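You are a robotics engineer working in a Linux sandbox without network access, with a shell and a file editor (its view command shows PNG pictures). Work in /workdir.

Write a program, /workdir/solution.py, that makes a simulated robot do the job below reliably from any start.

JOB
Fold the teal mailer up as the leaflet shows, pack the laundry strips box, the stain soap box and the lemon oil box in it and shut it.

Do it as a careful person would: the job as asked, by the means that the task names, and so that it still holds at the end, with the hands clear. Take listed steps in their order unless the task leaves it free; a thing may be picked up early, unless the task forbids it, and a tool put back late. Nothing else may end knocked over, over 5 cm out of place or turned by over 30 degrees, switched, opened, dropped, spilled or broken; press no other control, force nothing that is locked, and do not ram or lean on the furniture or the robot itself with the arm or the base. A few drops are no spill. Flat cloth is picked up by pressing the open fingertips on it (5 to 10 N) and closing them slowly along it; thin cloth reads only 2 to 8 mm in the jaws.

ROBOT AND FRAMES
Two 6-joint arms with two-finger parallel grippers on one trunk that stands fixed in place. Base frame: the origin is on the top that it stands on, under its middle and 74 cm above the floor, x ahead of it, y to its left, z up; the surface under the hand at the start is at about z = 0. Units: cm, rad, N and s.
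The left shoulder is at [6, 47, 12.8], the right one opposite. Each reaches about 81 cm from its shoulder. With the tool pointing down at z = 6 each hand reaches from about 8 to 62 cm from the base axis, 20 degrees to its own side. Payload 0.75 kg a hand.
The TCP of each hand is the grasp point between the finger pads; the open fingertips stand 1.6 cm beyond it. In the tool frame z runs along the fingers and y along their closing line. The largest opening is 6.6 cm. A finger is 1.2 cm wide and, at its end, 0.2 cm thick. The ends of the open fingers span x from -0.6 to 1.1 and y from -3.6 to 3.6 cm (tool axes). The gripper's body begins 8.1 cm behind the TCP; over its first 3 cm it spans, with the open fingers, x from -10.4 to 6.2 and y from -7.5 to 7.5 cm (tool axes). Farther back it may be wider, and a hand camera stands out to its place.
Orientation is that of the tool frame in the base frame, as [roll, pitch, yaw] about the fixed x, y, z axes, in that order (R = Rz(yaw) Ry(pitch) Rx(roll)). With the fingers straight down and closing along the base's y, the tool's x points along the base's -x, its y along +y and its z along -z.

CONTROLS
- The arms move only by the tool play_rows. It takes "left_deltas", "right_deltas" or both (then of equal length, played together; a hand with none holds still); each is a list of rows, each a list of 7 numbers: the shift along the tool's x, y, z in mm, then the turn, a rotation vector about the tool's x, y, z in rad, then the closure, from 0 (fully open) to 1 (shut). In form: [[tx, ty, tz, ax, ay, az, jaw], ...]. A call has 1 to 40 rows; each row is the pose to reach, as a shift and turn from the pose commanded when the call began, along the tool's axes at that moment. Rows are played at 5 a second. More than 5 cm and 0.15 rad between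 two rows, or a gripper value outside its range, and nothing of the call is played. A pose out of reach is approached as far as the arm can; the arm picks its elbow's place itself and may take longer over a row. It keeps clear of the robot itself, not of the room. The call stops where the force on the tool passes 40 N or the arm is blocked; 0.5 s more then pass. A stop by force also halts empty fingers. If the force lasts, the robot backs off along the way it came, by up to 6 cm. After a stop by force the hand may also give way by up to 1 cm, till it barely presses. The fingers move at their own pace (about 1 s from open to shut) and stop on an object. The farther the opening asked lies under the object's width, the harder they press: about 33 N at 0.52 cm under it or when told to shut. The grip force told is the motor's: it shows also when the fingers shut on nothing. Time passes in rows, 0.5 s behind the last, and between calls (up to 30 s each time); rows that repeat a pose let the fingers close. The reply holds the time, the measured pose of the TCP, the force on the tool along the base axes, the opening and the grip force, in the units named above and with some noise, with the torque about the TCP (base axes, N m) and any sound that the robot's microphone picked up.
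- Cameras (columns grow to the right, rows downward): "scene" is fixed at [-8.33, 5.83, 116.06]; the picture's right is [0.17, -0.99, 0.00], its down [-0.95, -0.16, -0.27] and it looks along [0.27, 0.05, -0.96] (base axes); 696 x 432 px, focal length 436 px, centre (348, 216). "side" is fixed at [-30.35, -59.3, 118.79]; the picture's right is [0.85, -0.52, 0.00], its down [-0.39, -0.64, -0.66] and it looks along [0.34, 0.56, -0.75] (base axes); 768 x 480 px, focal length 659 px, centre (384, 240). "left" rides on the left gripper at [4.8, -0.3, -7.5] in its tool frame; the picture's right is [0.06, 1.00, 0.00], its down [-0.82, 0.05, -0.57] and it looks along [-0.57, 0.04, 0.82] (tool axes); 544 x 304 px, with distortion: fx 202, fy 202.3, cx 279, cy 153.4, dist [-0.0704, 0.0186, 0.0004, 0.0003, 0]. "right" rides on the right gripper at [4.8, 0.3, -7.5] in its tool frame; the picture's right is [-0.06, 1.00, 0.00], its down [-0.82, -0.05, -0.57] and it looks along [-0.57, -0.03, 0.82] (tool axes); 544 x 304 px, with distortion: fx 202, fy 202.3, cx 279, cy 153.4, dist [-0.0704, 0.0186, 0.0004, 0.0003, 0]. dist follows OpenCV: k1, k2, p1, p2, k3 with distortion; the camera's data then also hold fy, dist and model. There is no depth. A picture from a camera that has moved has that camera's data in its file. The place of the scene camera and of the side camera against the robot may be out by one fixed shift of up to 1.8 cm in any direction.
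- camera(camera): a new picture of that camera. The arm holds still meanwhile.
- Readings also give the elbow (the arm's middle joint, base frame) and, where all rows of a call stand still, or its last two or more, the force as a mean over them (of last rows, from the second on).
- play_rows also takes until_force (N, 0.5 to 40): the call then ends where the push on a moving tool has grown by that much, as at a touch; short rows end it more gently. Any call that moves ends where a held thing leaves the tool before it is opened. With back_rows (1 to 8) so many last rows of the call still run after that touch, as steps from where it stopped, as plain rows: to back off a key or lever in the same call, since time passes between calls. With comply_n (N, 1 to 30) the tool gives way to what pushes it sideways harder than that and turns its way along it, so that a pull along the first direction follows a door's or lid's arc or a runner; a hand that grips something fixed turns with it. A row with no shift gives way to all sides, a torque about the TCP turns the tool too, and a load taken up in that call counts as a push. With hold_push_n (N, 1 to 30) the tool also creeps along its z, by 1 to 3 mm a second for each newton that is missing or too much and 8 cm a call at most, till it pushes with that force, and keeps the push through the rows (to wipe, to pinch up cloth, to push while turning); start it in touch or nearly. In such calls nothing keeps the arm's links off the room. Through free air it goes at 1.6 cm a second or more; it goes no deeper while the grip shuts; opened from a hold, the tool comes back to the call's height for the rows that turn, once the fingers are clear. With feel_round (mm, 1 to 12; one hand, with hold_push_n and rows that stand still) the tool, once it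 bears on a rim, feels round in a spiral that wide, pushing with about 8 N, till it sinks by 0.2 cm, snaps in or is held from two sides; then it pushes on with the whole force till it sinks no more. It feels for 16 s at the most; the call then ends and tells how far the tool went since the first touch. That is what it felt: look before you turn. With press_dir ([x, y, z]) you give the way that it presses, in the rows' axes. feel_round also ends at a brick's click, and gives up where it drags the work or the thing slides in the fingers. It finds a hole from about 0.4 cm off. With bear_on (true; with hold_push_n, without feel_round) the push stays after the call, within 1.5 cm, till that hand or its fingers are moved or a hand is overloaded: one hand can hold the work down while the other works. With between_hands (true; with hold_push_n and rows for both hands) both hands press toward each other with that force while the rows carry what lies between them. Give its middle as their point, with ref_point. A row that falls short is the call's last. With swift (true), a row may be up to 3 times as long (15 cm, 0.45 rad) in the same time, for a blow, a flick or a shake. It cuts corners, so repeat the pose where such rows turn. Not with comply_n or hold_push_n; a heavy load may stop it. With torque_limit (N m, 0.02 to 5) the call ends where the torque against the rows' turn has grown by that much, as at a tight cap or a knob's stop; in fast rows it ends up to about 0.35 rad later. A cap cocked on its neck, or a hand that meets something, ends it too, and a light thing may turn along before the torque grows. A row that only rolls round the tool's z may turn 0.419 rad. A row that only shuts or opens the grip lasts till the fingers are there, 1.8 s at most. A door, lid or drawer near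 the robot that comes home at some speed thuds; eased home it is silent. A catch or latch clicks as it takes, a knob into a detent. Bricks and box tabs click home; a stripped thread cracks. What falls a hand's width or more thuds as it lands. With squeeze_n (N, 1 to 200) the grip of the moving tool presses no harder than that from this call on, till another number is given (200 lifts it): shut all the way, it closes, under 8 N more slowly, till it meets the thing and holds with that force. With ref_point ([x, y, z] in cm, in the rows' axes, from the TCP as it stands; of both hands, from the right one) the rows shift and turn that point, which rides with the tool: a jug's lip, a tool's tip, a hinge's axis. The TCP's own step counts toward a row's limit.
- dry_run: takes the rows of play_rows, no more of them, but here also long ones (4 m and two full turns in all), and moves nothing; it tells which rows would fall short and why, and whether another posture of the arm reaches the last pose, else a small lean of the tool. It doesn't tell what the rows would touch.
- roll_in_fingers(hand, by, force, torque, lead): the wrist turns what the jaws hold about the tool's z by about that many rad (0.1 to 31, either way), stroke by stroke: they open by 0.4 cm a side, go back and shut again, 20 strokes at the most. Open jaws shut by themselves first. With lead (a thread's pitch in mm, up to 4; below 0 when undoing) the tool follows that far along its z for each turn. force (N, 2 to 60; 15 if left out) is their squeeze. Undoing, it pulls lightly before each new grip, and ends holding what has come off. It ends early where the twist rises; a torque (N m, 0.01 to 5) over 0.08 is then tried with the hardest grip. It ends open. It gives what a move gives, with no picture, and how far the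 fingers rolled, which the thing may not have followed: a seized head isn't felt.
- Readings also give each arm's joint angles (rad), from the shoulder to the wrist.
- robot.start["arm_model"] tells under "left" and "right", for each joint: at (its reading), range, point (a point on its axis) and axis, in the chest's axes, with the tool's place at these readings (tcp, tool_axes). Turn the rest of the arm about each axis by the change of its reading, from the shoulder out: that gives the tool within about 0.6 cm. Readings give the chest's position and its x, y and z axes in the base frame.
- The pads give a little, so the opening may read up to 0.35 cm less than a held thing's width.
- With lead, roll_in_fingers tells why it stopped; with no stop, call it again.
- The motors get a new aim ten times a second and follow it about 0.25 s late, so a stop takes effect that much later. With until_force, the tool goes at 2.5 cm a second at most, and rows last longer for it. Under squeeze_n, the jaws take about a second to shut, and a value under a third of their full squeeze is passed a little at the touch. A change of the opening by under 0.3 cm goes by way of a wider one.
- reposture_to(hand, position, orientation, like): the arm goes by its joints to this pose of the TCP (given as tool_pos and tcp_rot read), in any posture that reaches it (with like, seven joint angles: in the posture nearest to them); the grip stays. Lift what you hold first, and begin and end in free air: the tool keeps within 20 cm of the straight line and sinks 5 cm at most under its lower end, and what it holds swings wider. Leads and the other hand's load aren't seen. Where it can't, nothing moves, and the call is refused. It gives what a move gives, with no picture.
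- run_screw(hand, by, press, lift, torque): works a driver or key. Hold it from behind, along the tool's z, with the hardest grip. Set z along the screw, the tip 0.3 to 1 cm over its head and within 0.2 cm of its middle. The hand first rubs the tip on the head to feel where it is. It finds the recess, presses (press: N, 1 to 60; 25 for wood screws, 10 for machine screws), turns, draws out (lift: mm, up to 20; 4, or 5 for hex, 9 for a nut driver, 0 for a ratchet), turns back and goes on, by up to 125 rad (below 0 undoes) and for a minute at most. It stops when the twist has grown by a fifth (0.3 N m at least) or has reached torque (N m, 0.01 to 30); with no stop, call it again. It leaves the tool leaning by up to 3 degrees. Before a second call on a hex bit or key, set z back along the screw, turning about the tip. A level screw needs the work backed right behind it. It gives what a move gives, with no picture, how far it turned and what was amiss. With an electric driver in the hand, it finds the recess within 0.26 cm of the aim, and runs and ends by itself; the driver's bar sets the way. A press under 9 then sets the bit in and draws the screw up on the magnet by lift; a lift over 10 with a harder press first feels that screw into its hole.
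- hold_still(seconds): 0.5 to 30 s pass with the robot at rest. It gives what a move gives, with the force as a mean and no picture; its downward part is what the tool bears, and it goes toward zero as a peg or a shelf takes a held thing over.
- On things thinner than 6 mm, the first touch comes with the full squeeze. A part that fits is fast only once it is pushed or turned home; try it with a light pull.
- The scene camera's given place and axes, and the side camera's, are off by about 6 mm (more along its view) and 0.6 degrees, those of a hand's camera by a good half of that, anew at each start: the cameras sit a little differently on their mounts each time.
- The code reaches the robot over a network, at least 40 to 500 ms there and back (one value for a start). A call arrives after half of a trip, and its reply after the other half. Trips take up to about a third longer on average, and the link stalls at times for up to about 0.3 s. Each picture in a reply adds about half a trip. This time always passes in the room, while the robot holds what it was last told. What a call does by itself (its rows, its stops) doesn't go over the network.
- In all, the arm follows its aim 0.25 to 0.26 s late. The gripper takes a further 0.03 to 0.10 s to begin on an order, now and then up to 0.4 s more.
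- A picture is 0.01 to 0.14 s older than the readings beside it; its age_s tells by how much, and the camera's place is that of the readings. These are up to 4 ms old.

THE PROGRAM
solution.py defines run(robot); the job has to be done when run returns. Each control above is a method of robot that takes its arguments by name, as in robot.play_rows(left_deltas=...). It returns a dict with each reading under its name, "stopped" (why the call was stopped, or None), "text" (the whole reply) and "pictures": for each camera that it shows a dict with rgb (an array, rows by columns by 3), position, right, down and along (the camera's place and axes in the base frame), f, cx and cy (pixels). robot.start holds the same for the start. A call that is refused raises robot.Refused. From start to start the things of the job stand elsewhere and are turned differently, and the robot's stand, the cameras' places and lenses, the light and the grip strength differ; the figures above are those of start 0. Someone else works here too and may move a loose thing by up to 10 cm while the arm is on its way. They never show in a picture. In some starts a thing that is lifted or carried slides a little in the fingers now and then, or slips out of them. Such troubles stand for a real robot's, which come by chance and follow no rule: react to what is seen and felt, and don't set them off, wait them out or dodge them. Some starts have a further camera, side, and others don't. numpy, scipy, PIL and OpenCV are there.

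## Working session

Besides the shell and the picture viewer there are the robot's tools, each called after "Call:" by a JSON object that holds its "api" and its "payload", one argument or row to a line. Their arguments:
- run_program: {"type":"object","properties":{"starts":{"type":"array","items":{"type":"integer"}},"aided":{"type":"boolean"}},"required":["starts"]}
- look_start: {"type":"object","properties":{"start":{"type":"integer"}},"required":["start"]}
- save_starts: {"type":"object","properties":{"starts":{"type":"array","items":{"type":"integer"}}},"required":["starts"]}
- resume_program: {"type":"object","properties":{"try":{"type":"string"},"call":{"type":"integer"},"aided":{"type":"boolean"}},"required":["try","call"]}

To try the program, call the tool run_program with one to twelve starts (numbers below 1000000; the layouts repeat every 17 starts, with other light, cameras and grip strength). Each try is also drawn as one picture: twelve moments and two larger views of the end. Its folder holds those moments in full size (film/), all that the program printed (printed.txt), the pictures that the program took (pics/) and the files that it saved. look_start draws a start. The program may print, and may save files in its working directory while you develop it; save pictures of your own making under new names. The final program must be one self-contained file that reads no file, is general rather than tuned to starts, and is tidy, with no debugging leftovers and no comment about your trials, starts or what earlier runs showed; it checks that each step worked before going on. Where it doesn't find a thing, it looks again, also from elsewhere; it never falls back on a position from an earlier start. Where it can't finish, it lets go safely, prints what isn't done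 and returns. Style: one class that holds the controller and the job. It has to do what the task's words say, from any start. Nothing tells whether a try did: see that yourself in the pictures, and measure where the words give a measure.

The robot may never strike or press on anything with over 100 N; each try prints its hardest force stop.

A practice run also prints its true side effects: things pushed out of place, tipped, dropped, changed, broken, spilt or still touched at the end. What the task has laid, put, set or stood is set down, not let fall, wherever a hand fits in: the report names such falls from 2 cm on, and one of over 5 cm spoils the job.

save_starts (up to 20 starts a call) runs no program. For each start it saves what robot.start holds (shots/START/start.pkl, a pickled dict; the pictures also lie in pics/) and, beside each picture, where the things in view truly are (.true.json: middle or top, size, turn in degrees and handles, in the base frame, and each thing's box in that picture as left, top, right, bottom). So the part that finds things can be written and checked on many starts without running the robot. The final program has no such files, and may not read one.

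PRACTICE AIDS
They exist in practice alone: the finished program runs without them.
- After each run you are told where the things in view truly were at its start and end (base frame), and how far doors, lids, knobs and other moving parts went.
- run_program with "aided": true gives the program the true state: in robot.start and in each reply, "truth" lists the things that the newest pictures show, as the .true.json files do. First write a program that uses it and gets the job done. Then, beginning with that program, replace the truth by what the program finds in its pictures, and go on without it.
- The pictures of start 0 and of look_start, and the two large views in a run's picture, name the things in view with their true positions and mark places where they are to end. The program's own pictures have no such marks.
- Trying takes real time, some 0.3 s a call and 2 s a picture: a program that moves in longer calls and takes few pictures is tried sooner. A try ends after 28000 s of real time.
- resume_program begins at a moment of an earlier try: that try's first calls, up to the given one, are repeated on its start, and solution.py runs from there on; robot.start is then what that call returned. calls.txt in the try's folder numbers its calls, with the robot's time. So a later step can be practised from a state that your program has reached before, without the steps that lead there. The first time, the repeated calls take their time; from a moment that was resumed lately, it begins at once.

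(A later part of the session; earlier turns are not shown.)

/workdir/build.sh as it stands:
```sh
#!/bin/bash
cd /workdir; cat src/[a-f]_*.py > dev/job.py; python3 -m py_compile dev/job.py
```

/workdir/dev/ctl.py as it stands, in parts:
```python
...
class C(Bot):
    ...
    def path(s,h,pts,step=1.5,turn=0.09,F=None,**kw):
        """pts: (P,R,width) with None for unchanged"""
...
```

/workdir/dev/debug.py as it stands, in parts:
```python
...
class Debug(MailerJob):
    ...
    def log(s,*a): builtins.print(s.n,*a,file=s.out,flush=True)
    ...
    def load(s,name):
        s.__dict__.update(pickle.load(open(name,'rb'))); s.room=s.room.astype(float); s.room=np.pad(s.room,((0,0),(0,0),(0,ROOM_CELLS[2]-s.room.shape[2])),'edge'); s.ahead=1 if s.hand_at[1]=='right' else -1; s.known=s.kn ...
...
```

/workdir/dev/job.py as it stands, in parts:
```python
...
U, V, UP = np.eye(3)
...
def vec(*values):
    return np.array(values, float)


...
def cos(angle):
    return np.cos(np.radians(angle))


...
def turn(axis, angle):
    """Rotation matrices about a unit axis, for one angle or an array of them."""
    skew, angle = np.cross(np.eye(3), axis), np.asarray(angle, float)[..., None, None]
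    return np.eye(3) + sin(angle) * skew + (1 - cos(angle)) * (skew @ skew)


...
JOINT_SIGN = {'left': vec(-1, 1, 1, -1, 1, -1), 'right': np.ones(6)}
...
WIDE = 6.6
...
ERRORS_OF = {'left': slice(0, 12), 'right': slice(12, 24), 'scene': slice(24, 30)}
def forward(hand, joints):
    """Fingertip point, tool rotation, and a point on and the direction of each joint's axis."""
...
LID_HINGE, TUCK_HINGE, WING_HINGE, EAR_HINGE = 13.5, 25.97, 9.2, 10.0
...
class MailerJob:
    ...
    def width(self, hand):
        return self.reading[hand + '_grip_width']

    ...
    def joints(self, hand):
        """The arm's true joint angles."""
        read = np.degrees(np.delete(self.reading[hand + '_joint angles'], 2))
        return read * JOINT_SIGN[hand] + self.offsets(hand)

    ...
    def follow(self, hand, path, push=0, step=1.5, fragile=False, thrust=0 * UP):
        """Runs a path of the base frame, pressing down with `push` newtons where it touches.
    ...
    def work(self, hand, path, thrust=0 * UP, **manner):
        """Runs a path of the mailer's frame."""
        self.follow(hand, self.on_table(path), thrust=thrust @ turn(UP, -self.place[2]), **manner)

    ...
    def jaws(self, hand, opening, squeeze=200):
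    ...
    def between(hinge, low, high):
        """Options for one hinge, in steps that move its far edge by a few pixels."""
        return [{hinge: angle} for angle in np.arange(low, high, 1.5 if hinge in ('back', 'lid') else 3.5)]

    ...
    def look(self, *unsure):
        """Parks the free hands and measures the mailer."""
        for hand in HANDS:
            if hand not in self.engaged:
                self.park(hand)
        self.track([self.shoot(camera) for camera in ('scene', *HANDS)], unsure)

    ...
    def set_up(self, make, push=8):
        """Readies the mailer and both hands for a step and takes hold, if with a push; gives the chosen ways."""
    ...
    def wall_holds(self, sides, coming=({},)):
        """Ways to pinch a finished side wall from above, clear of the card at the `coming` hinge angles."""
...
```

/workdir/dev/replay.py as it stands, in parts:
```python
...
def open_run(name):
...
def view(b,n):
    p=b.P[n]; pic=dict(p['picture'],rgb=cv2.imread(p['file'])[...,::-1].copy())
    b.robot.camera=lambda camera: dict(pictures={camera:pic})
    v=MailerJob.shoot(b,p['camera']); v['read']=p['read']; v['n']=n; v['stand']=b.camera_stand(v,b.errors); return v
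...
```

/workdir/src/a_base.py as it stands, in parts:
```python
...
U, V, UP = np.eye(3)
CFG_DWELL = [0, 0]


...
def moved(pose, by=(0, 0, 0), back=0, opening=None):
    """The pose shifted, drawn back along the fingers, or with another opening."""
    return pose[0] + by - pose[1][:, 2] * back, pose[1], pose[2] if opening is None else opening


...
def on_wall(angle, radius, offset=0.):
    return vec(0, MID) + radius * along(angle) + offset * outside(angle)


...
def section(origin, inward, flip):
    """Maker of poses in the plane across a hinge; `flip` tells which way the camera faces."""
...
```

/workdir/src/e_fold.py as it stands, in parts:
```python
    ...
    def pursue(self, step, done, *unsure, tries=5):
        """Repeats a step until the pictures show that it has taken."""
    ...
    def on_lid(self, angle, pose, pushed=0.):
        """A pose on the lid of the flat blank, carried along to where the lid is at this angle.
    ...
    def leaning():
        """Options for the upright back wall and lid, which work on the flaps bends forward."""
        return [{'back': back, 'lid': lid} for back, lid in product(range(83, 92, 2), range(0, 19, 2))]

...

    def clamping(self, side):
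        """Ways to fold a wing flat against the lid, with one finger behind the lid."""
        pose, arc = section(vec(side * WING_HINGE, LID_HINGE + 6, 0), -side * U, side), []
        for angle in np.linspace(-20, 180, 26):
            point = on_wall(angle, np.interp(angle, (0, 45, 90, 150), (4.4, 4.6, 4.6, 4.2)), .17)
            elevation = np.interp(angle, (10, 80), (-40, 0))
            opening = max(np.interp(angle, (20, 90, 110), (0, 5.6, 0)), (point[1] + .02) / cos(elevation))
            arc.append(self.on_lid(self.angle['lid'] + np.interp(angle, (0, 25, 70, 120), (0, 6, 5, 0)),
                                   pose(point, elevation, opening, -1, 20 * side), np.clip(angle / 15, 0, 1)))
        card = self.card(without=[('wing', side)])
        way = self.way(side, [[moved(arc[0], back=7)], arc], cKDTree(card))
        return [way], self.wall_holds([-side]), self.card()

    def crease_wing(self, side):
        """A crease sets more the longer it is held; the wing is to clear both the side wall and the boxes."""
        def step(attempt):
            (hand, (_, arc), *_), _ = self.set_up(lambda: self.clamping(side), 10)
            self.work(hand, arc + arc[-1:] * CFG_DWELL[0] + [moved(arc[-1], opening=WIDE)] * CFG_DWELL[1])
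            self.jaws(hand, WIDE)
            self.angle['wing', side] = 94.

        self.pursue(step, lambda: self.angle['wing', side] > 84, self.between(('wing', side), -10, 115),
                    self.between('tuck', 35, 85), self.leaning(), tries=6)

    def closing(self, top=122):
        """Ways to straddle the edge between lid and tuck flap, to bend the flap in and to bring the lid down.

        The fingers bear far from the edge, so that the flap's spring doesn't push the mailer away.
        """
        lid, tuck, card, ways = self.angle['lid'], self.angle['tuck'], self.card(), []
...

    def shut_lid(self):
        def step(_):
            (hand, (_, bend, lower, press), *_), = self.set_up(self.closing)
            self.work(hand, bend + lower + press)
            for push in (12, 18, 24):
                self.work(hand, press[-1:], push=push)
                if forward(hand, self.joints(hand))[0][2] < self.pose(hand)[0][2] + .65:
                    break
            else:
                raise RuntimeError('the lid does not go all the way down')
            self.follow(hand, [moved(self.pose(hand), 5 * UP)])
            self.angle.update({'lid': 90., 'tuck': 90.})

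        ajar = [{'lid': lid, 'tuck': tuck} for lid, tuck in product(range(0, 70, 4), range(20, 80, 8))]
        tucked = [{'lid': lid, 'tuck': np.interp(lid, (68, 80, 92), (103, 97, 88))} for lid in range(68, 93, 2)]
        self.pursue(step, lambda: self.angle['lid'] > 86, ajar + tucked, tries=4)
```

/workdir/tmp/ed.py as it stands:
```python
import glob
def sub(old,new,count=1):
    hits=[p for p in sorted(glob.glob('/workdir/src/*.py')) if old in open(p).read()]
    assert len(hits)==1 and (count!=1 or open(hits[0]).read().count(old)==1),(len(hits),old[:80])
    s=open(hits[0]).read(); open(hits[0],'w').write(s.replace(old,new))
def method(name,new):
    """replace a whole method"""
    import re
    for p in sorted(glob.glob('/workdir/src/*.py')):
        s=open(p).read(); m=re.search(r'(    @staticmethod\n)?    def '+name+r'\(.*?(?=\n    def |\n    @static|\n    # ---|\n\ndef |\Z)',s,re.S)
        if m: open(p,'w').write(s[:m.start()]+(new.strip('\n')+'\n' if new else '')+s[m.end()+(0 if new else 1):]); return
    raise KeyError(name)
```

View /workdir/runs/085_start28/film.png

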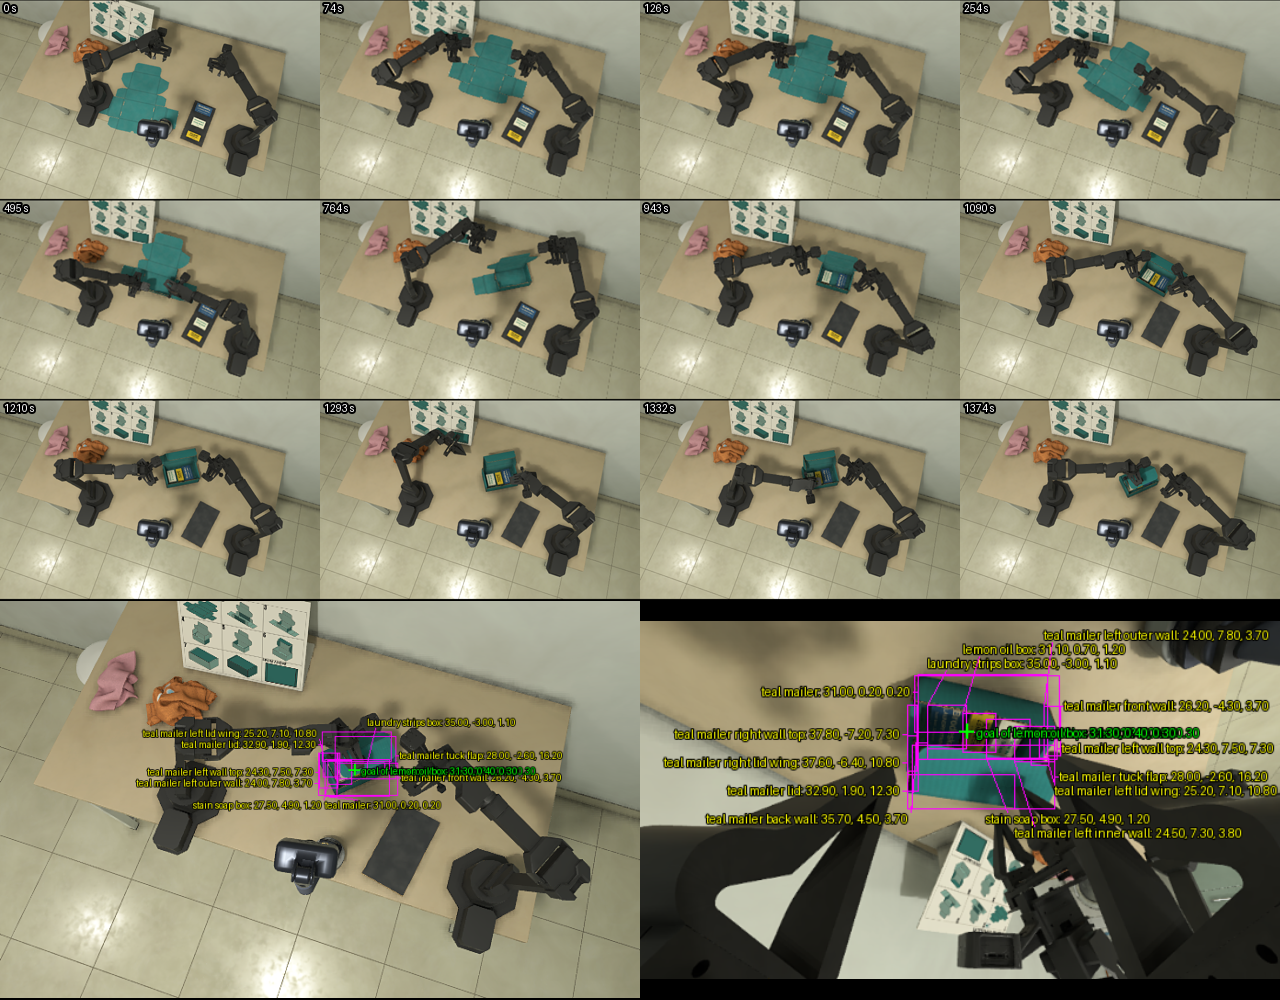

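```bash
cd /workdir; cat > tmp/lc.py <<'EOF'
import sys,pickle; sys.path.insert(0,'/workdir/dev')
from job import *
_,_,calls=pickle.load(open(f'/workdir/runs/{sys.argv[1]}/records.pkl','rb')); h=sys.argv[2]; t0=0
for c in calls:
    r=c['reading']; dt=r['time_s']-t0; t0=r['time_s']
    if int(sys.argv[3])<=c['n']<=int(sys.argv[4]) and c['control']=='play_rows':
        q=np.degrees(np.delete(r[h+'_joint angles'],2))*JOINT_SIGN[h]+c['errors'][ERRORS_OF[h]][:6]; M=turn(UP,c['place'][2]); P,R=forward(h,q)[:2]; A=forward(h,c['aim'][h])[0]
        p=(P-c['place']*(1,1,0))@M; f=vec(*r[h+'_force'])@M; T={x['name'][12:]:x for x in r['truth'] if 'teal' in x['name']}
        g=lambda k:T.get(k,{}).get('now')
        print(c['n'],f"dt{dt:.1f}",p.round(1),'err',((P-A)@M).round(1),'F',f.round(),f"w{r[h+'_grip_width']} g{r[h+'_gripper_force']}",'B',g('back wall'),'L',g('lid'),'T',g('tuck flap'),'wR',g('right lid wing'),'wL',g('left lid wing'),'F',g('front wall'),T.get('',{}).get('centre'),T.get('',{}).get('yaw'),T.get('',{}).get('tilt'))
EOF
python tmp/lc.py 085_start28 left 835 841; echo; python tmp/lc.py 085_start28 right 664 672;  python tmp/lc.py 085_start28 right 695 704; echo;  python tmp/lc.py 085_start28 left 746 752; python tmp/lc.py 085_start28 left 794 800; echo; python tmp/lc.py 083_start28 left 882 888;  python tmp/lc.py 083_start28 right 686 692
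```

```text
835 dt10.3 [ 0.4 -1.3 11.3] err [0.4 1.  3.4] F [ 3. -0.  8.] w6.48 g2.3 B 91.1 L 42.1 T 123.2 wR 88.7 wL 94.4 F 86.8 [30.6, -0.5, 0.2] -45.0 0
836 dt2.9 [ 0.5 -2.7  9.8] err [ 0.5 -0.4  1.9] F [-7.  2. 15.] w6.61 g7.6 B 91.1 L 61.5 T 122.5 wR 88.7 wL 94.4 F 86.8 [30.6, -0.7, 0.2] -45.0 0
837 dt0.8 [ 0.5 -2.7  9.8] err [ 0.5 -0.4  1.8] F [-3. -1. 23.] w6.61 g7.3 B 91.1 L 62.3 T 122.6 wR 88.7 wL 94.4 F 86.8 [30.6, -0.7, 0.2] -45.0 0
838 dt0.8 [ 0.5 -2.7  9.7] err [ 0.5 -0.5  1.7] F [-2. -1. 27.] w6.61 g6.7 B 91.1 L 62.7 T 122.6 wR 88.7 wL 94.4 F 86.8 [30.6, -0.7, 0.2] -45.0 0
839 dt0.9 [ 0.5 -2.7  9.6] err [ 0.5 -0.4  1.6] F [-2. -2. 31.] w6.62 g7.0 B 91.1 L 63.6 T 122.7 wR 88.7 wL 94.4 F 86.8 [30.6, -0.7, 0.2] -45.0 0
841 dt1.6 [-2.5 -2.4 17.6] err [0.1 0.  0.1] F [ 1.  0. -2.] w6.35 g0.1 B 91.1 L 35.2 T 73.3 wR 88.7 wL 94.3 F 86.8 [31.0, 0.2, 0.2] -47.0 0

664 dt9.3 [ 5.1  5.7 13.1] err [ 0.1  0.3 -0.1] F [ 2. -2.  1.] w6.58 g0.1 B None L 6.4 T 69.0 wR 60.1 wL None F None [36.9, -9.6, 0.2] -102.0 0
665 dt1.0 [ 5.   5.8 13.2] err [ 0.   0.3 -0. ] F [ 1. -1.  1.] w6.58 g0.1 B None L 6.4 T 69.0 wR 60.1 wL None F None [36.9, -9.6, 0.2] -102.0 0
666 dt1.1 [ 5.   5.8 13.2] err [ 0.   0.3 -0. ] F [ 0. -2.  0.] w6.58 g0.0 B None L 6.4 T 69.0 wR 60.1 wL None F None [36.9, -9.6, 0.2] -102.0 0
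668 dt1.6 [12.5  5.4 16.4] err [-0. -0.  0.] F [-2.  4. -1.] w6.58 g0.1 B 86.8 L None T None wR 60.1 wL 0.1 F 86.9 [36.9, -9.6, 0.2] -102.0 0
670 dt0.8 [12.6  5.2 16.4] err [ 0.  -0.2 -0.1] F [-1.  3. -2.] w6.58 g0.0 B 86.8 L None T None wR 60.1 wL 0.1 F 86.9 [36.9, -9.7, 0.2] -102.0 0
671 dt1.5 [12.6  5.2 16.3] err [ 0.1 -0.1 -0.1] F [-1.  3. -1.] w6.58 g0.1 B 86.8 L None T None wR 60.1 wL 0.1 F 86.9 [36.9, -9.7, 0.2] -102.0 0
672 dt1.6 [12.6  5.2 16.4] err [ 0.1 -0.1 -0.1] F [-2.  3. -1.] w6.58 g0.1 B None L None T None wR 60.1 wL 0.1 F 86.9 [36.9, -9.7, 0.2] -102.0 0
695 dt9.3 [ 4.9  4.9 12.9] err [-0.1 -0.2 -0.2] F [ 3. -7.  0.] w6.57 g0.0 B None L -2.3 T None wR 155.2 wL None F None [38.3, -9.6, 0.3] -97.0 1
696 dt1.2 [ 4.9  4.9 12.9] err [-0.1 -0.2 -0.2] F [ 3. -5. -0.] w6.57 g0.0 B None L -2.3 T None wR 155.4 wL None F None [38.3, -9.6, 0.3] -97.0 1
697 dt1.1 [ 4.9  4.9 12.8] err [-0.1 -0.2 -0.3] F [ 2. -4. -0.] w6.57 g0.2 B None L -2.3 T None wR 155.5 wL None F None [38.4, -9.6, 0.3] -97.0 1
699 dt1.6 [12.5  4.3 16. ] err [-0.  -0.1 -0.1] F [-3.  3. -2.] w6.6 g0.0 B None L None T None wR 89.0 wL 0.1 F 86.9 [38.2, -9.6, 0.2] -98.0 0
701 dt0.8 [12.4  4.2 16. ] err [-0.  -0.2  0. ] F [-2.  4. -1.] w6.6 g0.1 B None L None T None wR 88.9 wL 0.1 F 86.9 [38.2, -9.7, 0.2] -99.0 0
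702 dt1.5 [12.5  4.2 16. ] err [-0.  -0.2 -0. ] F [-2.  3. -1.] w6.6 g0.1 B None L None T None wR 88.9 wL 0.1 F 86.9 [38.2, -9.7, 0.2] -99.0 0
703 dt1.6 [12.5  4.2 16. ] err [-0.  -0.2 -0. ] F [-2.  3. -1.] w6.6 g0.0 B None L None T None wR 88.9 wL 0.1 F None [38.2, -9.7, 0.2] -99.0 0

746 dt9.2 [-4.9  4.8 12.9] err [ 0.1 -0.5 -0.2] F [-4. -1.  0.] w6.55 g0.0 B None L -11.6 T None wR None wL 134.1 F None [37.7, -0.7, 0.2] -64.0 0
747 dt1.2 [-4.9  4.8 12.9] err [ 0.1 -0.5 -0.2] F [-4. -2. -1.] w6.55 g0.1 B None L -11.5 T None wR None wL 134.2 F None [37.7, -0.7, 0.2] -64.0 0
748 dt1.1 [-4.8  4.8 13. ] err [ 0.2 -0.5 -0.2] F [-4. -2.  0.] w6.55 g0.1 B None L -11.3 T None wR None wL 134.3 F None [37.7, -0.7, 0.2] -64.0 0
750 dt1.7 [-12.3   4.3  16. ] err [ 0.  -0.1 -0.2] F [ 3.  1. -2.] w6.61 g0.0 B 84.0 L None T None wR 88.9 wL 77.3 F 86.9 [37.7, -0.7, 0.2] -64.0 0
752 dt0.8 [-12.4   4.3  15.9] err [-0.1 -0.1 -0.3] F [ 3.  1. -2.] w6.61 g0.1 B 84.0 L None T None wR 88.9 wL 77.2 F 86.9 [37.7, -0.6, 0.2] -63.0 0
794 dt9.5 [-4.8  5.2 13.1] err [ 0.2 -0.8 -0.1] F [-3. -3.  1.] w6.53 g0.1 B None L -15.1 T 68.4 wR None wL 163.9 F 86.8 [33.8, 0.1, 0.2] -63.0 0
795 dt1.2 [-4.7  5.2 13.2] err [ 0.3 -0.8 -0. ] F [-3. -3.  2.] w6.53 g0.1 B None L -15.0 T 68.4 wR None wL 163.9 F 86.8 [33.8, 0.1, 0.2] -63.0 0
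796 dt1.0 [-4.7  5.2 13.2] err [ 0.3 -0.8 -0. ] F [-3. -3.  2.] w6.53 g0.1 B None L -15.0 T 68.4 wR None wL 163.9 F 86.8 [33.8, 0.1, 0.2] -63.0 0
798 dt1.6 [-12.2   5.3  16.4] err [ 0.   0.1 -0. ] F [ 4.  0. -2.] w6.62 g0.1 B 83.9 L None T None wR 88.7 wL 95.1 F 86.8 [33.8, 0.1, 0.2] -63.0 0
800 dt0.8 [-12.3   5.2  16.4] err [-0.1  0.  -0. ] F [ 4.  0. -1.] w6.62 g0.1 B 83.9 L None T None wR 88.7 wL 94.9 F 86.8 [33.9, 0.2, 0.2] -62.0 0

882 dt11.3 [ 0.1 -3.   9.5] err [0.1 0.3 3. ] F [ 5. -1.  5.] w6.34 g0.1 B 87.9 L 72.7 T 98.0 wR 97.1 wL 99.3 F 86.8 [28.2, -7.3, 0.2] -61.0 0
883 dt3.0 [ 0.3 -3.5  8.1] err [ 0.3 -0.1  1.5] F [-9.  1. 11.] w6.6 g0.0 B 88.0 L 84.1 T 93.1 wR 97.1 wL 99.3 F 86.8 [28.3, -7.4, 0.2] -61.0 0
884 dt1.0 [ 0.3 -3.5  7.9] err [ 0.3 -0.1  1.4] F [-6.  1. 19.] w6.6 g0.1 B 88.0 L 84.3 T 93.0 wR 97.1 wL 99.4 F 86.8 [28.3, -7.4, 0.2] -61.0 0
885 dt1.0 [ 0.3 -3.5  7.9] err [ 0.3 -0.1  1.3] F [-1. -0. 26.] w6.6 g0.0 B 88.0 L 84.4 T 92.9 wR 97.1 wL 99.6 F 86.8 [28.3, -7.4, 0.2] -61.0 0
886 dt1.0 [ 0.3 -3.5  7.9] err [ 0.3 -0.2  1.3] F [-3.  0. 28.] w6.6 g0.2 B 88.0 L 84.5 T 92.9 wR 97.1 wL 99.8 F 86.8 [28.3, -7.4, 0.2] -61.0 0
888 dt1.9 [-2.5 -4.5 15.8] err [ 0.1 -0.   0. ] F [ 1. -0. -2.] w6.6 g0.1 B None L 84.0 T 93.2 wR 97.1 wL 99.4 F 86.8 [28.3, -7.4, 0.2] -61.0 0
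686 dt1.1 [16.9 12.  16. ] err [-0.   0.1  0.1] F [ 0. -2.  0.] w0.02 g24.0 B 91.1 L 12.0 T 67.9 wR 14.5 wL 0.1 F 86.9 [35.6, -9.9, 0.2] -108.0 0
687 dt8.8 [ 5.1  6.1 13.2] err [ 0.1  0.1 -0. ] F [ 6. -3.  1.] w0.79 g13.1 B None L 5.5 T 67.9 wR 172.0 wL 0.1 F None [35.7, -10.0, 0.2] -108.0 0
688 dt1.8 [ 5.1  6.1 13.2] err [ 0.1  0.1 -0.1] F [ 5. -3.  3.] w0.79 g13.2 B None L 5.5 T 67.9 wR 172.0 wL 0.1 F None [35.7, -10.0, 0.2] -108.0 0
689 dt2.1 [ 5.1  6.  13. ] err [ 0.1  0.1 -0.2] F [ 2. -2. -0.] w6.56 g0.3 B None L 7.6 T 67.9 wR 142.9 wL 0.1 F None [35.7, -10.0, 0.2] -108.0 0
691 dt1.9 [12.6  6.1 16.3] err [-0.   0.2  0.1] F [-2.  4. -2.] w6.57 g0.1 B 88.3 L None T None wR 97.5 wL 0.1 F 86.9 [35.7, -10.0, 0.2] -108.0 0
```

```bash
cd /workdir/tmp; cat > p.py <<'EOF'
from ed import *
sub("CFG_DWELL = [0, 0]\n","")
method('clamping','''
    def clamping(self, side):
        """Ways to fold a wing flat against the lid, with one finger behind the lid.

        A flat wing is pushed from behind, and at first the lid gives way with it.
        """
        pose, arc = section(vec(side * WING_HINGE, LID_HINGE + 6, 0), -side * U, side), []
        flat = self.angle['wing', side] < 40
        for angle in np.linspace(-20, 180, 26):
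            point = on_wall(angle, np.interp(angle, (45, 90, 150), (4.3, 4, 4.2)), .17)
            elevation = np.interp(angle, (10, 80), (-40, 0))
            opening = max(np.interp(angle, (20, 80, 115, 165), (0, WIDE, 6.2, 0)), (point[1] + .02) / cos(elevation))
            arc.append(self.on_lid(self.angle['lid'] + flat * np.interp(angle, (0, 25, 60, 90), (0, 4, 3, 0)),
                                   pose(point, elevation, opening, -1, 20 * side), flat * np.clip(angle / 15, 0, 1)))
        card = self.card(without=[('wing', side)])
        way = self.way(side, [[moved(arc[0], back=7)], arc], cKDTree(card))
        return [way], self.wall_holds([-side]), self.card()
''')
method('crease_wing','''
    def crease_wing(self, side):
        """Clamped for a moment, a wing springs back to where it clears both the side wall and the boxes."""
        clamped = False

        def step(_):
            nonlocal clamped
            (hand, (_, arc), *_), _ = self.set_up(lambda: self.clamping(side), 10)
            self.work(hand, arc)
            clamped = self.width(hand) > .55
            self.jaws(hand, WIDE)
            self.angle['wing', side] = 94.

        self.pursue(step, lambda: clamped and self.angle['wing', side] > 80, self.between(('wing', side), -10, 115),
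                    self.between('tuck', 35, 85), self.leaning(), tries=6)
''')
method('shut_lid','''
    def shut_lid(self):
        down = False

        def step(_):
            nonlocal down
            if self.angle['lid'] > 66:
                raise RuntimeError('the lid does not go all the way down')
            (hand, (_, bend, lower, press), *_), = self.set_up(self.closing)
            self.work(hand, bend + lower + press)
            for push in (12, 18, 24):
                if not down:
                    self.work(hand, press[-1:], push=push)
                    down = forward(hand, self.joints(hand))[0][2] < self.pose(hand)[0][2] + .65
            self.follow(hand, [moved(self.pose(hand), 5 * UP)])
            self.angle.update({'lid': 90., 'tuck': 90.})

        ajar = [{'lid': lid, 'tuck': tuck} for lid, tuck in product(range(0, 70, 4), range(20, 80, 8))]
        tucked = [{'lid': lid, 'tuck': np.interp(lid, (68, 80, 92), (103, 97, 88))} for lid in range(68, 93, 2)]
        self.pursue(step, lambda: down and self.angle['lid'] > 84, ajar + tucked, tries=4)
''')
sub('''            nonlocal down
            if self.angle['lid'] > 66:''','''            nonlocal down
            down = False
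            if self.angle['lid'] > 66:''')
EOF
python p.py; cd ..; ./build.sh
cat > tmp/e_w1.py <<'EOF'
b.known.pop('lid',None); b.look(b.leaning()); b.run()
EOF
cat > dev/cfg.json <<'EOF'
{"png":1,"jobs":[{"at":["083_start28",627],"cp":14,"exp":"/workdir/tmp/e_w1.py"}]}
EOF
cat > tmp/bl.py <<'EOF'
import sys; sys.path.insert(0,'/workdir/dev')
from replay import *
import re
# dump hue statistics of boxes and their surroundings in hand-camera pictures used by find_box
out=[]
for run in sys.argv[1:]:
    b=open_run(run); L=open(b.dir+'/log.txt').read()
    for m in re.finditer(r'^(\d+)\s+box (.+?) (left|right) \[(.*?)\] (-?[\d.]+) off \[(.*?)\]',L,re.M):
        n=int(m.group(1)); est=vec(*m.group(4).split()); off=vec(*m.group(6).split())
        if n not in b.P: continue
        v=view(b,n); c=[c for c in b.calls if c['n']<n][-1]
        out.append(dict(run=run,n=n,name=m.group(2),est=est,true=est+off,score=float(m.group(5)),ahead=b.ahead,errors=b.errors,pic=v['picture'],read=v['read'],camera=v['camera']))
pickle.dump(out,open('/workdir/tmp/boxset.pkl','wb')); print(len(out))
EOF
(OMP_NUM_THREADS=1 python tmp/bl.py 083_start{18,21,28,30,32,33} > tmp/bl.txt 2>&1 &)
```

```text
(no output)
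```

Call:
{"api": "resume_program", "payload": {
  "try": "083_start28",
  "call": 627,
  "aided": true
}}

```text
start 28: the program ran to its end; ended at 1234 s after 117 calls; force stops 0; side effects: none; picture: runs/086_start28/film.png
truly, at the start (base frame, cm): teal mailer middle [4.9, 18.8, 0.2], turned -85.0 degrees; laundry strips box middle [18.1, -20.0, 1.7], turned -95.0 degrees; teal mailer inside top [5.3, 18.9, 0.3], turned -85.0 degrees; stain soap box middle [9.0, -19.1, 1.8], turned -95.0 degrees; lemon oil box middle [0.6, -18.3, 1.8], turned -95.0 degrees; teal mailer tuck flap middle [33.9, 21.6, 0.2], turned to -0.0 degrees (shut 90.0, open 0.0); teal mailer right lid wing middle [25.7, 8.9, 0.2], turned to 0.0 degrees (shut 90.0, open 0.0); teal mailer lid middle [24.5, 20.7, 0.2], turned to -0.0 degrees (shut 90.0, open 0.0); teal mailer right back ear middle [15.8, 6.9, 0.2], turned to 0.0 degrees (shut 90.0, open 0.0); teal mailer back wall middle [14.8, 19.8, 0.2], turned to -0.0 degrees (shut 90.0, open 0.0); teal mailer left lid wing middle [23.4, 32.5, 0.2], turned to 0.0 degrees (shut 90.0, open 0.0); small black board middle [9.3, -19.1, 0.5], turned -95.0 degrees; teal mailer left back ear middle [13.4, 32.6, 0.2], turned to 0.0 degrees (shut 90.0, open 0.0); teal mailer right outer wall middle [6.2, 5.0, 0.2], turned to 0.0 degrees (shut 90.0, open 0.0); teal mailer right wall top middle [6.5, 1.1, 0.2], turned to 0.0 degrees (shut 90.0, open 0.0); teal mailer right inner wall middle [6.9, -2.7, 0.2], turned to 0.0 degrees (shut 90.0, open 0.0)
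truly, at the end (base frame, cm): teal mailer middle [25.5, 0.4, 0.2], turned -75.0 degrees; laundry strips box middle [27.5, -4.5, 1.1], turned 15.0 degrees; teal mailer inside top [25.9, 0.5, 0.3], turned -75.0 degrees; stain soap box middle [24.5, 6.2, 1.2], turned 14.0 degrees; lemon oil box middle [25.8, 0.8, 1.2], turned 15.0 degrees; teal mailer left wall top middle [23.0, 10.1, 7.3], turned to 83.1 degrees (shut 90.0, open 0.0); teal mailer left lid wing middle [23.2, 9.3, 7.5], turned to 90.1 degrees (shut 90.0, open 0.0); teal mailer right wall top middle [28.1, -9.3, 7.3], turned to 82.5 degrees (shut 90.0, open 0.0); teal mailer right lid wing middle [27.9, -8.4, 7.5], turned to 91.0 degrees (shut 90.0, open 0.0); teal mailer tuck flap middle [20.3, -1.0, 9.5], turned to 96.7 degrees (shut 90.0, open 0.0); teal mailer right front ear middle [24.5, -10.2, 3.7], turned to 89.6 degrees (shut 90.0, open 0.0); teal mailer left front ear middle [19.4, 9.1, 3.7], turned to 89.5 degrees (shut 90.0, open 0.0); teal mailer lid middle [26.7, 0.7, 9.9], turned to 68.7 degrees (shut 90.0, open 0.0); teal mailer left outer wall middle [22.9, 10.4, 3.7], turned to 89.6 degrees (shut 90.0, open 0.0); teal mailer left inner wall middle [23.1, 9.7, 3.8], turned to 96.3 degrees (shut 90.0, open 0.0); teal mailer right inner wall middle [28.0, -8.9, 3.8], turned to 96.9 degrees (shut 90.0, open 0.0)
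truly, parts that move: teal mailer tuck flap turns from 90 (shut) to 0 (open) degrees: -0 at the start, -0 to 103 on the way, 96.7 at the end; teal mailer right lid wing turns from 90 (shut) to 0 (open) degrees: 0 at the start, -1.3 to 172 on the way, 91 at the end; teal mailer lid turns from 90 (shut) to 0 (open) degrees: -0 at the start, -0 to 89.8 on the way, 68.7 at the end; teal mailer right back ear turns from 90 (shut) to 0 (open) degrees: 0 at the start, 0 to 89.6 on the way, 89.5 at the end; teal mailer back wall turns from 90 (shut) to 0 (open) degrees: -0 at the start, -0 to 86.4 on the way, 86.2 at the end; teal mailer left lid wing turns from 90 (shut) to 0 (open) degrees: 0 at the start, 0 to 172 on the way, 90.1 at the end; teal mailer left back ear turns from 90 (shut) to 0 (open) degrees: 0 at the start, 0 to 89.5 on the way, 89.5 at the end; teal mailer right outer wall turns from 90 (shut) to 0 (open) degrees: 0 at the start, 0 to 90.3 on the way, 89.6 at the end
```

```bash
cd /workdir; cut -c1-200 runs/086_start28/log.txt; for h in left right; do python tmp/lc.py 086_start28 $h 655 750 | awk '{d=substr($2,3)+0; if(d>5||p){print; p=(d>5)?3:p-1}}' ; echo; done; cat tmp/bl.txt
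```

```text
630 look 36.0,-9.9,-76 off -0.3,0.0,-0 Lid=2/9
633 look 35.9,-9.9,-76 off -0.2,-0.0,-0 
633 == 14 fold the right wing  cpu 4
633   plan [  36.  -10. -105.] c1.0 right#0/1 m1.1 r1.1 left#4/6 m1.1 r1.1
638  glance 35.9,-10.0,-76 off -0.2,0.1,-0 
641    hold r [9.95 0.5  4.2 ] [ 0.    0.71 -0.71] w 0.83 F [-2. -3.  0.]
652 look 35.8,-9.9,-105 off -0.2,-0.0,0 
652    slid [ 35.95  -9.9  -75.75] -> [  35.75   -9.87 -105.13] for [  36.  -10. -105.]
652   plan stay c1.0 right#0/1 m1.0 r1.0 left#0/6 m1.9 r1.9
660  glance 35.6,-10.0,-105 off -0.0,0.1,-0 
663    hold l [-9.95 -1.3   4.2 ] [ 0.    0.42 -0.91] w 0.84 F [-2.  4. 12.]
680 look 36.0,-10.2,-105 off -0.3,-0.0,-0 wR=96/91
680 == 15 fold the left wing  cpu 10
680   plan [ 26.   0. -75.] c1.0 left#0/1 m1.0 r1.0 right#1/6 m1.2 r1.2
685  glance 36.1,-10.4,-104 off -0.4,0.2,-1 
688    hold r [9.95 0.5  4.2 ] [ 0.    0.71 -0.71] w 0.82 F [-0.  0.  4.]
700 look 25.7,-0.1,-76 off -0.1,-0.0,-0 
700    slid [  36.01  -10.17 -104.95] -> [ 25.74  -0.1  -75.75] for [ 26.   0. -75.]
700   plan stay c1.0 left#0/1 m1.0 r1.0 right#1/6 m1.2 r1.2
708  glance 26.0,-0.2,-75 off -0.4,0.1,-1 
711    hold r [9.95 0.5  4.2 ] [ 0.    0.71 -0.71] w 0.87 F [-1. -4. 10.]
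728 look 25.8,-0.0,-75 off -0.1,0.0,-0 wL=90/90
728 == 16 shut the lid  cpu 16
728   plan stay c1.0 left#6/8 m3.7 r1.6
733  glance 25.8,0.0,-75 off -0.1,-0.0,-0 
744 look 25.7,0.4,-75 off -0.2,-0.0,-0 Lid=68/69 Tk=103/97
744 Stopped, since the lid does not go all the way down. Not done: shut the lid
744 cpu 23
664 dt8.2 [-9.9 -1.   4.2] err [ 0.   0.3 -0. ] F [-2. -2. 13.] w0.84 g31.3 B None L 11.1 T 69.1 wR 172.0 wL 0.1 F 86.9 [35.7, -10.1, 0.3] -105.0 1
665 dt2.1 [-9.9 -1.   4.2] err [ 0.   0.3 -0. ] F [-1. -2. 12.] w0.84 g31.2 B None L 6.9 T 69.0 wR 135.9 wL None F 86.9 [35.7, -10.1, 0.2] -105.0 0
667 dt1.7 [-9.9 -1.   4.2] err [ 0.1  0.3 -0. ] F [-3. -2. 13.] w0.84 g31.3 B 86.4 L None T None wR 91.4 wL 0.1 F 86.9 [35.7, -10.1, 0.2] -105.0 0
669 dt0.9 [-9.8 -1.   4.1] err [ 0.1  0.1 -0. ] F [-5. -4.  0.] w0.84 g31.5 B 86.4 L None T None wR 91.2 wL 0.1 F 86.9 [35.7, -10.2, 0.2] -105.0 0
712 dt8.3 [-5.3  5.9 13.1] err [-0.3  0.5 -0.1] F [-12.  -1.   3.] w0.71 g26.0 B None L 11.0 T 67.8 wR 91.1 wL 172.0 F None [25.6, -0.2, 0.2] -75.0 1
713 dt1.8 [-5.   5.5 13.1] err [ 0.   0.1 -0.1] F [-3. -2.  1.] w6.59 g0.1 B None L 6.5 T 67.8 wR 91.1 wL 134.4 F None [25.6, -0.2, 0.2] -75.0 0
715 dt1.6 [-12.5   5.1  16.1] err [-0.1  0.  -0.2] F [ 4.  0. -0.] w6.59 g0.1 B 85.7 L 5.3 T None wR 91.1 wL 90.4 F 86.9 [25.6, -0.2, 0.2] -75.0 0
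717 dt0.8 [-12.6   5.   16.2] err [-0.1 -0.  -0.1] F [ 3.  1. -1.] w6.59 g0.1 B 85.7 L None T None wR 91.0 wL 90.2 F 86.9 [25.7, 0.0, 0.2] -75.0 0
734 dt10.5 [ 0.3 -1.5 10.7] err [0.3 0.7 2.7] F [-3.  0.  4.] w6.59 g0.2 B 86.1 L 64.0 T 103.0 wR 91.0 wL 90.2 F 86.9 [25.7, -0.1, 0.2] -75.0 0
735 dt2.8 [ 0.3 -2.3  8.9] err [0.3 0.  1. ] F [ 4. -0.  4.] w6.59 g0.1 B 86.2 L 80.9 T 93.8 wR 91.0 wL 90.2 F 86.9 [25.6, 0.0, 0.2] -75.0 0
736 dt0.8 [-0.2 -2.4  8. ] err [-0.2 -0.1  0. ] F [ 2. -1.  4.] w6.59 g0.1 B 86.2 L 89.8 T 88.5 wR 91.0 wL 90.1 F 86.8 [25.6, 0.4, 0.1] -75.0 0
737 dt1.5 [ 0.1 -2.3 13.2] err [ 0.1 -0.   0.3] F [ 0. -0. -2.] w6.59 g0.1 B 86.2 L 68.7 T 96.7 wR 91.0 wL 90.1 F 86.8 [25.5, 0.4, 0.2] -75.0 0

664 dt8.2 [ 5.4  6.  13.2] err [0.4 0.6 0. ] F [ 7. -3.  2.] w0.81 g3.6 B None L 11.1 T 69.1 wR 172.0 wL 0.1 F 86.9 [35.7, -10.1, 0.3] -105.0 1
665 dt2.1 [ 5.   5.7 13.1] err [ 0.   0.2 -0.1] F [ 1. -1.  0.] w6.62 g0.0 B None L 6.9 T 69.0 wR 135.9 wL None F 86.9 [35.7, -10.1, 0.2] -105.0 0
667 dt1.7 [12.5  5.2 16.4] err [-0.  -0.1  0. ] F [-2.  3. -1.] w6.62 g0.1 B 86.4 L None T None wR 91.4 wL 0.1 F 86.9 [35.7, -10.1, 0.2] -105.0 0
669 dt0.9 [12.5  5.1 16.3] err [-0.  -0.2 -0. ] F [-1.  3. -1.] w6.62 g0.0 B 86.4 L None T None wR 91.2 wL 0.1 F 86.9 [35.7, -10.2, 0.2] -105.0 0
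712 dt8.3 [10.   0.7  4.1] err [ 0.1  0.2 -0.1] F [ 5. -5. 12.] w0.87 g30.6 B None L 11.0 T 67.8 wR 91.1 wL 172.0 F None [25.6, -0.2, 0.2] -75.0 1
713 dt1.8 [10.   0.7  4.1] err [ 0.1  0.2 -0.1] F [ 3. -2. 10.] w0.87 g30.8 B None L 6.5 T 67.8 wR 91.1 wL 134.4 F None [25.6, -0.2, 0.2] -75.0 0
715 dt1.6 [10.   0.7  4.1] err [ 0.1  0.2 -0.1] F [ 3. -2. 12.] w0.87 g31.5 B 85.7 L 5.3 T None wR 91.1 wL 90.4 F 86.9 [25.6, -0.2, 0.2] -75.0 0
717 dt0.8 [9.8 0.9 4.2] err [-0.2  0.2  0.1] F [-1. -0.  0.] w0.87 g31.4 B 85.7 L None T None wR 91.0 wL 90.2 F 86.9 [25.7, 0.0, 0.2] -75.0 0
734 dt10.5 [12.5 -6.3 23. ] err [-0.1  0.   0.5] F [-1.  1. -1.] w6.59 g0.2 B 86.1 L 64.0 T 103.0 wR 91.0 wL 90.2 F 86.9 [25.7, -0.1, 0.2] -75.0 0
735 dt2.8 [12.5 -6.3 23. ] err [-0.1  0.   0.5] F [-1.  1. -0.] w6.59 g0.1 B 86.2 L 80.9 T 93.8 wR 91.0 wL 90.2 F 86.9 [25.6, 0.0, 0.2] -75.0 0
736 dt0.8 [12.5 -6.3 23. ] err [-0.1  0.   0.5] F [-1.  1. -0.] w6.59 g0.1 B 86.2 L 89.8 T 88.5 wR 91.0 wL 90.1 F 86.8 [25.6, 0.4, 0.1] -75.0 0
737 dt1.5 [12.5 -6.3 23. ] err [-0.1  0.   0.5] F [-0.  0. -0.] w6.59 g0.1 B 86.2 L 68.7 T 96.7 wR 91.0 wL 90.1 F 86.8 [25.5, 0.4, 0.2] -75.0 0

73
```

```bash
cd /workdir; for r in 18 21 32 33; do grep -A40 "== 16" runs/083_start$r/log.txt | cut -c1-120 | grep -v "plan\|slid\|hold"; n=$(tail -1 runs/083_start$r/log.txt | cut -d' ' -f1); for h in left right; do python tmp/lc.py 083_start$r $h $((n-16)) $n | grep -v "z 2[0-9]" | awk '$0 ~ /L [6-9][0-9]/' | cut -c1-150; done | sort -n | awk '{gsub(/\[ +/,"[")} {split($0,a,/[\[\]]/); split(a[2],p," "); if (p[3]<14) print}'; done; grep -l "== 16" runs/0[5-8]*/log.txt | while read f; do echo $f $(grep -A60 "== 16" $f | grep -i "heard\|look" | tail -2 | cut -c1-90 | tr '\n' ' '); done
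```

```text
832 == 16 shut the lid  cpu 183
838  glance -21.3,1.3,90 off 0.4,0.7,-0 
853 look -26.5,4.6,60 off 0.7,0.7,-0 
858  glance -26.3,4.6,60 off 0.5,0.7,-0 
859   STOP play_rows stopped in row 21 (left hand): the held thing left the tool; the commanded pose is now the measured
871 look -26.6,4.7,60 off 0.7,0.6,0 Lid=92/92 Tk=88/88
871 The mailer is folded, packed and shut.
871 cpu 191
861 dt7.4 [-0.2 -3.1  7.3] err [-0.2  0.1  0.5] F [1. 0. 5.] w6.58 g0.4 B 90.3 L 91.8 T 87.7 wR 96.3 wL 97.2 F 84.6 [-26.0, 5.3, 0.2] 60.0 0
862 dt1.1 [-0.2 -3.1  7.1] err [-0.2  0.1  0.4] F [-3. -0. 17.] w6.59 g0.9 B 90.3 L 91.8 T 87.7 wR 96.3 wL 97.2 F 84.6 [-26.0, 5.3, 0.2] 60.0 0
863 dt1.9 [-0.1 -3.3 11.9] err [-0.1 -0.1  0.1] F [-1. -1. -2.] w6.58 g0.0 B 90.3 L 91.8 T 87.7 wR 96.3 wL 97.2 F 84.6 [-25.9, 5.3, 0.2] 60.0 0
933 == 16 shut the lid  cpu 180
939  glance 36.0,5.4,-59 off -0.4,-0.4,-1 
940   STOP play_rows stopped in row 21 (left hand): the held thing left the tool; the commanded pose is now the measured
951 look 36.0,5.6,-60 off -0.5,-0.2,-0 Lid=88/91 Tk=91/89
951 The mailer is folded, packed and shut.
951 cpu 185
942 dt7.3 [0.4 -3.2  7.1] err [0.4 0.1 0.5] F [2. -0. 10.] w6.34 g0.1 B 91.1 L 90.4 T 89.1 wR 96.4 wL 96.7 F 84.5 [35.8, 5.0, 0.2] -59.0 0
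943 dt1.5 [0.3 -3.2  7. ] err [0.3 0.1 0.5] F [2. -0. 17.] w6.53 g0.1 B 91.1 L 90.8 T 88.7 wR 96.4 wL 96.7 F 83.9 [35.8, 5.0, 0.2] -59.0 0
944 dt1.7 [0.1 -3.5 11.7] err [0.1 -0.2  0.2] F [1. -0. -3.] w6.6 g0.0 B 91.1 L 90.6 T 88.9 wR 96.4 wL 96.7 F 83.9 [35.5, 5.4, 0.2] -60.0 0
689 == 16 shut the lid  cpu 157
694  glance 36.2,-2.3,-90 off -0.8,-0.3,-0 
708 look 35.9,-2.2,-120 off -0.8,-0.3,0 
713  glance 35.7,-2.2,-120 off -0.6,-0.3,-0 
714   STOP play_rows stopped in row 22 (right hand): the held thing left the tool; the commanded pose is now the measure
725 look 36.3,-2.3,-119 off -1.0,-0.5,-0 Lid=92/93 Tk=88/87
725 The mailer is folded, packed and shut.
725 cpu 164
716 dt7.3 [-0.3 -2.9  7.7] err [-0.3  0.2  0.7] F [1.  0. 10.] w6.42 g0.1 B 89.4 L 92.7 T 86.7 wR 96.5 wL 96.6 F 86.1 [35.4, -2.7, 0.2] -119.0 0
717 dt1.1 [-0.2 -2.9  7.6] err [-0.2  0.2  0.6] F [-1.  1. 20.] w6.44 g0.8 B 89.4 L 92.7 T 86.7 wR 96.5 wL 96.6 F 86.1 [35.4, -2.7, 0.2] -119.0 0
718 dt1.9 [-0.1 -3.1 12. ] err [-0.1 -0.1  0.1] F [0.  0. -2.] w6.39 g0.1 B 89.4 L 92.7 T 86.7 wR 96.5 wL 96.6 F 86.1 [35.3, -2.8, 0.2] -119.0 0
692 == 16 shut the lid  cpu 160
698  glance 36.3,0.4,-89 off 0.0,0.3,0 
712 look 35.6,2.2,-60 off 0.1,0.5,0 
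718  glance 35.5,2.4,-61 off 0.2,0.3,1 
719   STOP play_rows stopped in row 22 (left hand): the held thing left the tool; the commanded pose is now the measured
730 look 35.9,2.7,-61 off 0.1,0.4,1 Lid=92/91 Tk=88/89
730 The mailer is folded, packed and shut.
730 cpu 168
721 dt7.2 [0.2 -3.   7.3] err [0.2 0.1 0.4] F [2. 0. 4.] w6.59 g0.0 B 91.1 L 89.0 T 90.4 wR 95.6 wL 95.8 F 86.2 [36.2, 2.9, 0.2] -60.0 0
722 dt1.0 [0.2 -3.   7.1] err [0.2 0.1 0.2] F [4. -0. 16.] w6.59 g0.1 B 91.1 L 91.0 T 88.5 wR 95.6 wL 95.8 F 86.2 [36.2, 2.9, 0.2] -60.0 0
723 dt1.8 [0.2 -3.2 12.1] err [0.2 -0.1  0.2] F [-1. -0. -4.] w6.59 g0.1 B 91.1 L 91.0 T 88.6 wR 95.6 wL 95.8 F 86.2 [36.0, 3.1, 0.2] -60.0 0
runs/061_start2/log.txt 745 look 35.9,0.0,-120 off 0.1,-0.3,-0 Lt=74/83 762 look 36.3,-0.1,-120 off -0.1,-0.4,-0 Lid=92/91 Tk=88/88 Li=91/97
runs/068_start1/log.txt 961 look -36.7,6.7,53 off 0.9,0.7,-2 Lid=76/55 Tk=82/36 Rt=82/89 Ri=97/90 978 look -42.4,9.8,55 off 0.9,0.8,-1 Rt=82/89 Ri=97/91
runs/068_start5/log.txt 764 look 51.6,10.8,-47 off 0.0,-0.0,-1 Tk=41/41 780 look 53.5,12.2,-48 off 0.0,0.0,0 Lid=89/55 Tk=89/32
runs/068_start7/log.txt 656 look 33.6,-7.0,-120 off -0.7,-0.4,-0 673 look 33.7,-7.2,-120 off -0.7,-0.5,-0 Lid=91/92 Tk=86/88
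runs/073_start14/log.txt 726 look 35.9,2.4,-60 off 0.2,-0.2,0 744 look 36.6,2.6,-61 off 0.2,-0.1,-0 Lid=92/80 Tk=88/96
runs/073_start3/log.txt 830 look 43.2,-0.0,-45 off 0.4,0.1,-1 849 look 43.3,-0.0,-45 off 0.6,0.1,-1 Lid=90/83 Tk=90/95
runs/083_start18/log.txt 853 look -26.5,4.6,60 off 0.7,0.7,-0 871 look -26.6,4.7,60 off 0.7,0.6,0 Lid=92/92 Tk=88/88
runs/083_start21/log.txt 951 look 36.0,5.6,-60 off -0.5,-0.2,-0 Lid=88/91 Tk=91/89
runs/083_start28/log.txt 874 look 28.5,-7.5,-60 off -0.4,0.2,0 Lid=2/9
runs/083_start32/log.txt 708 look 35.9,-2.2,-120 off -0.8,-0.3,0 725 look 36.3,-2.3,-119 off -1.0,-0.5,-0 Lid=92/93 Tk=88/87
runs/083_start33/log.txt 712 look 35.6,2.2,-60 off 0.1,0.5,0 730 look 35.9,2.7,-61 off 0.1,0.4,1 Lid=92/91 Tk=88/89
runs/085_start28/log.txt 827 look 31.5,0.0,-45 off -0.3,0.1,-0
runs/086_start28/log.txt 744 look 25.7,0.4,-75 off -0.2,-0.0,-0 Lid=68/69 Tk=103/97
```

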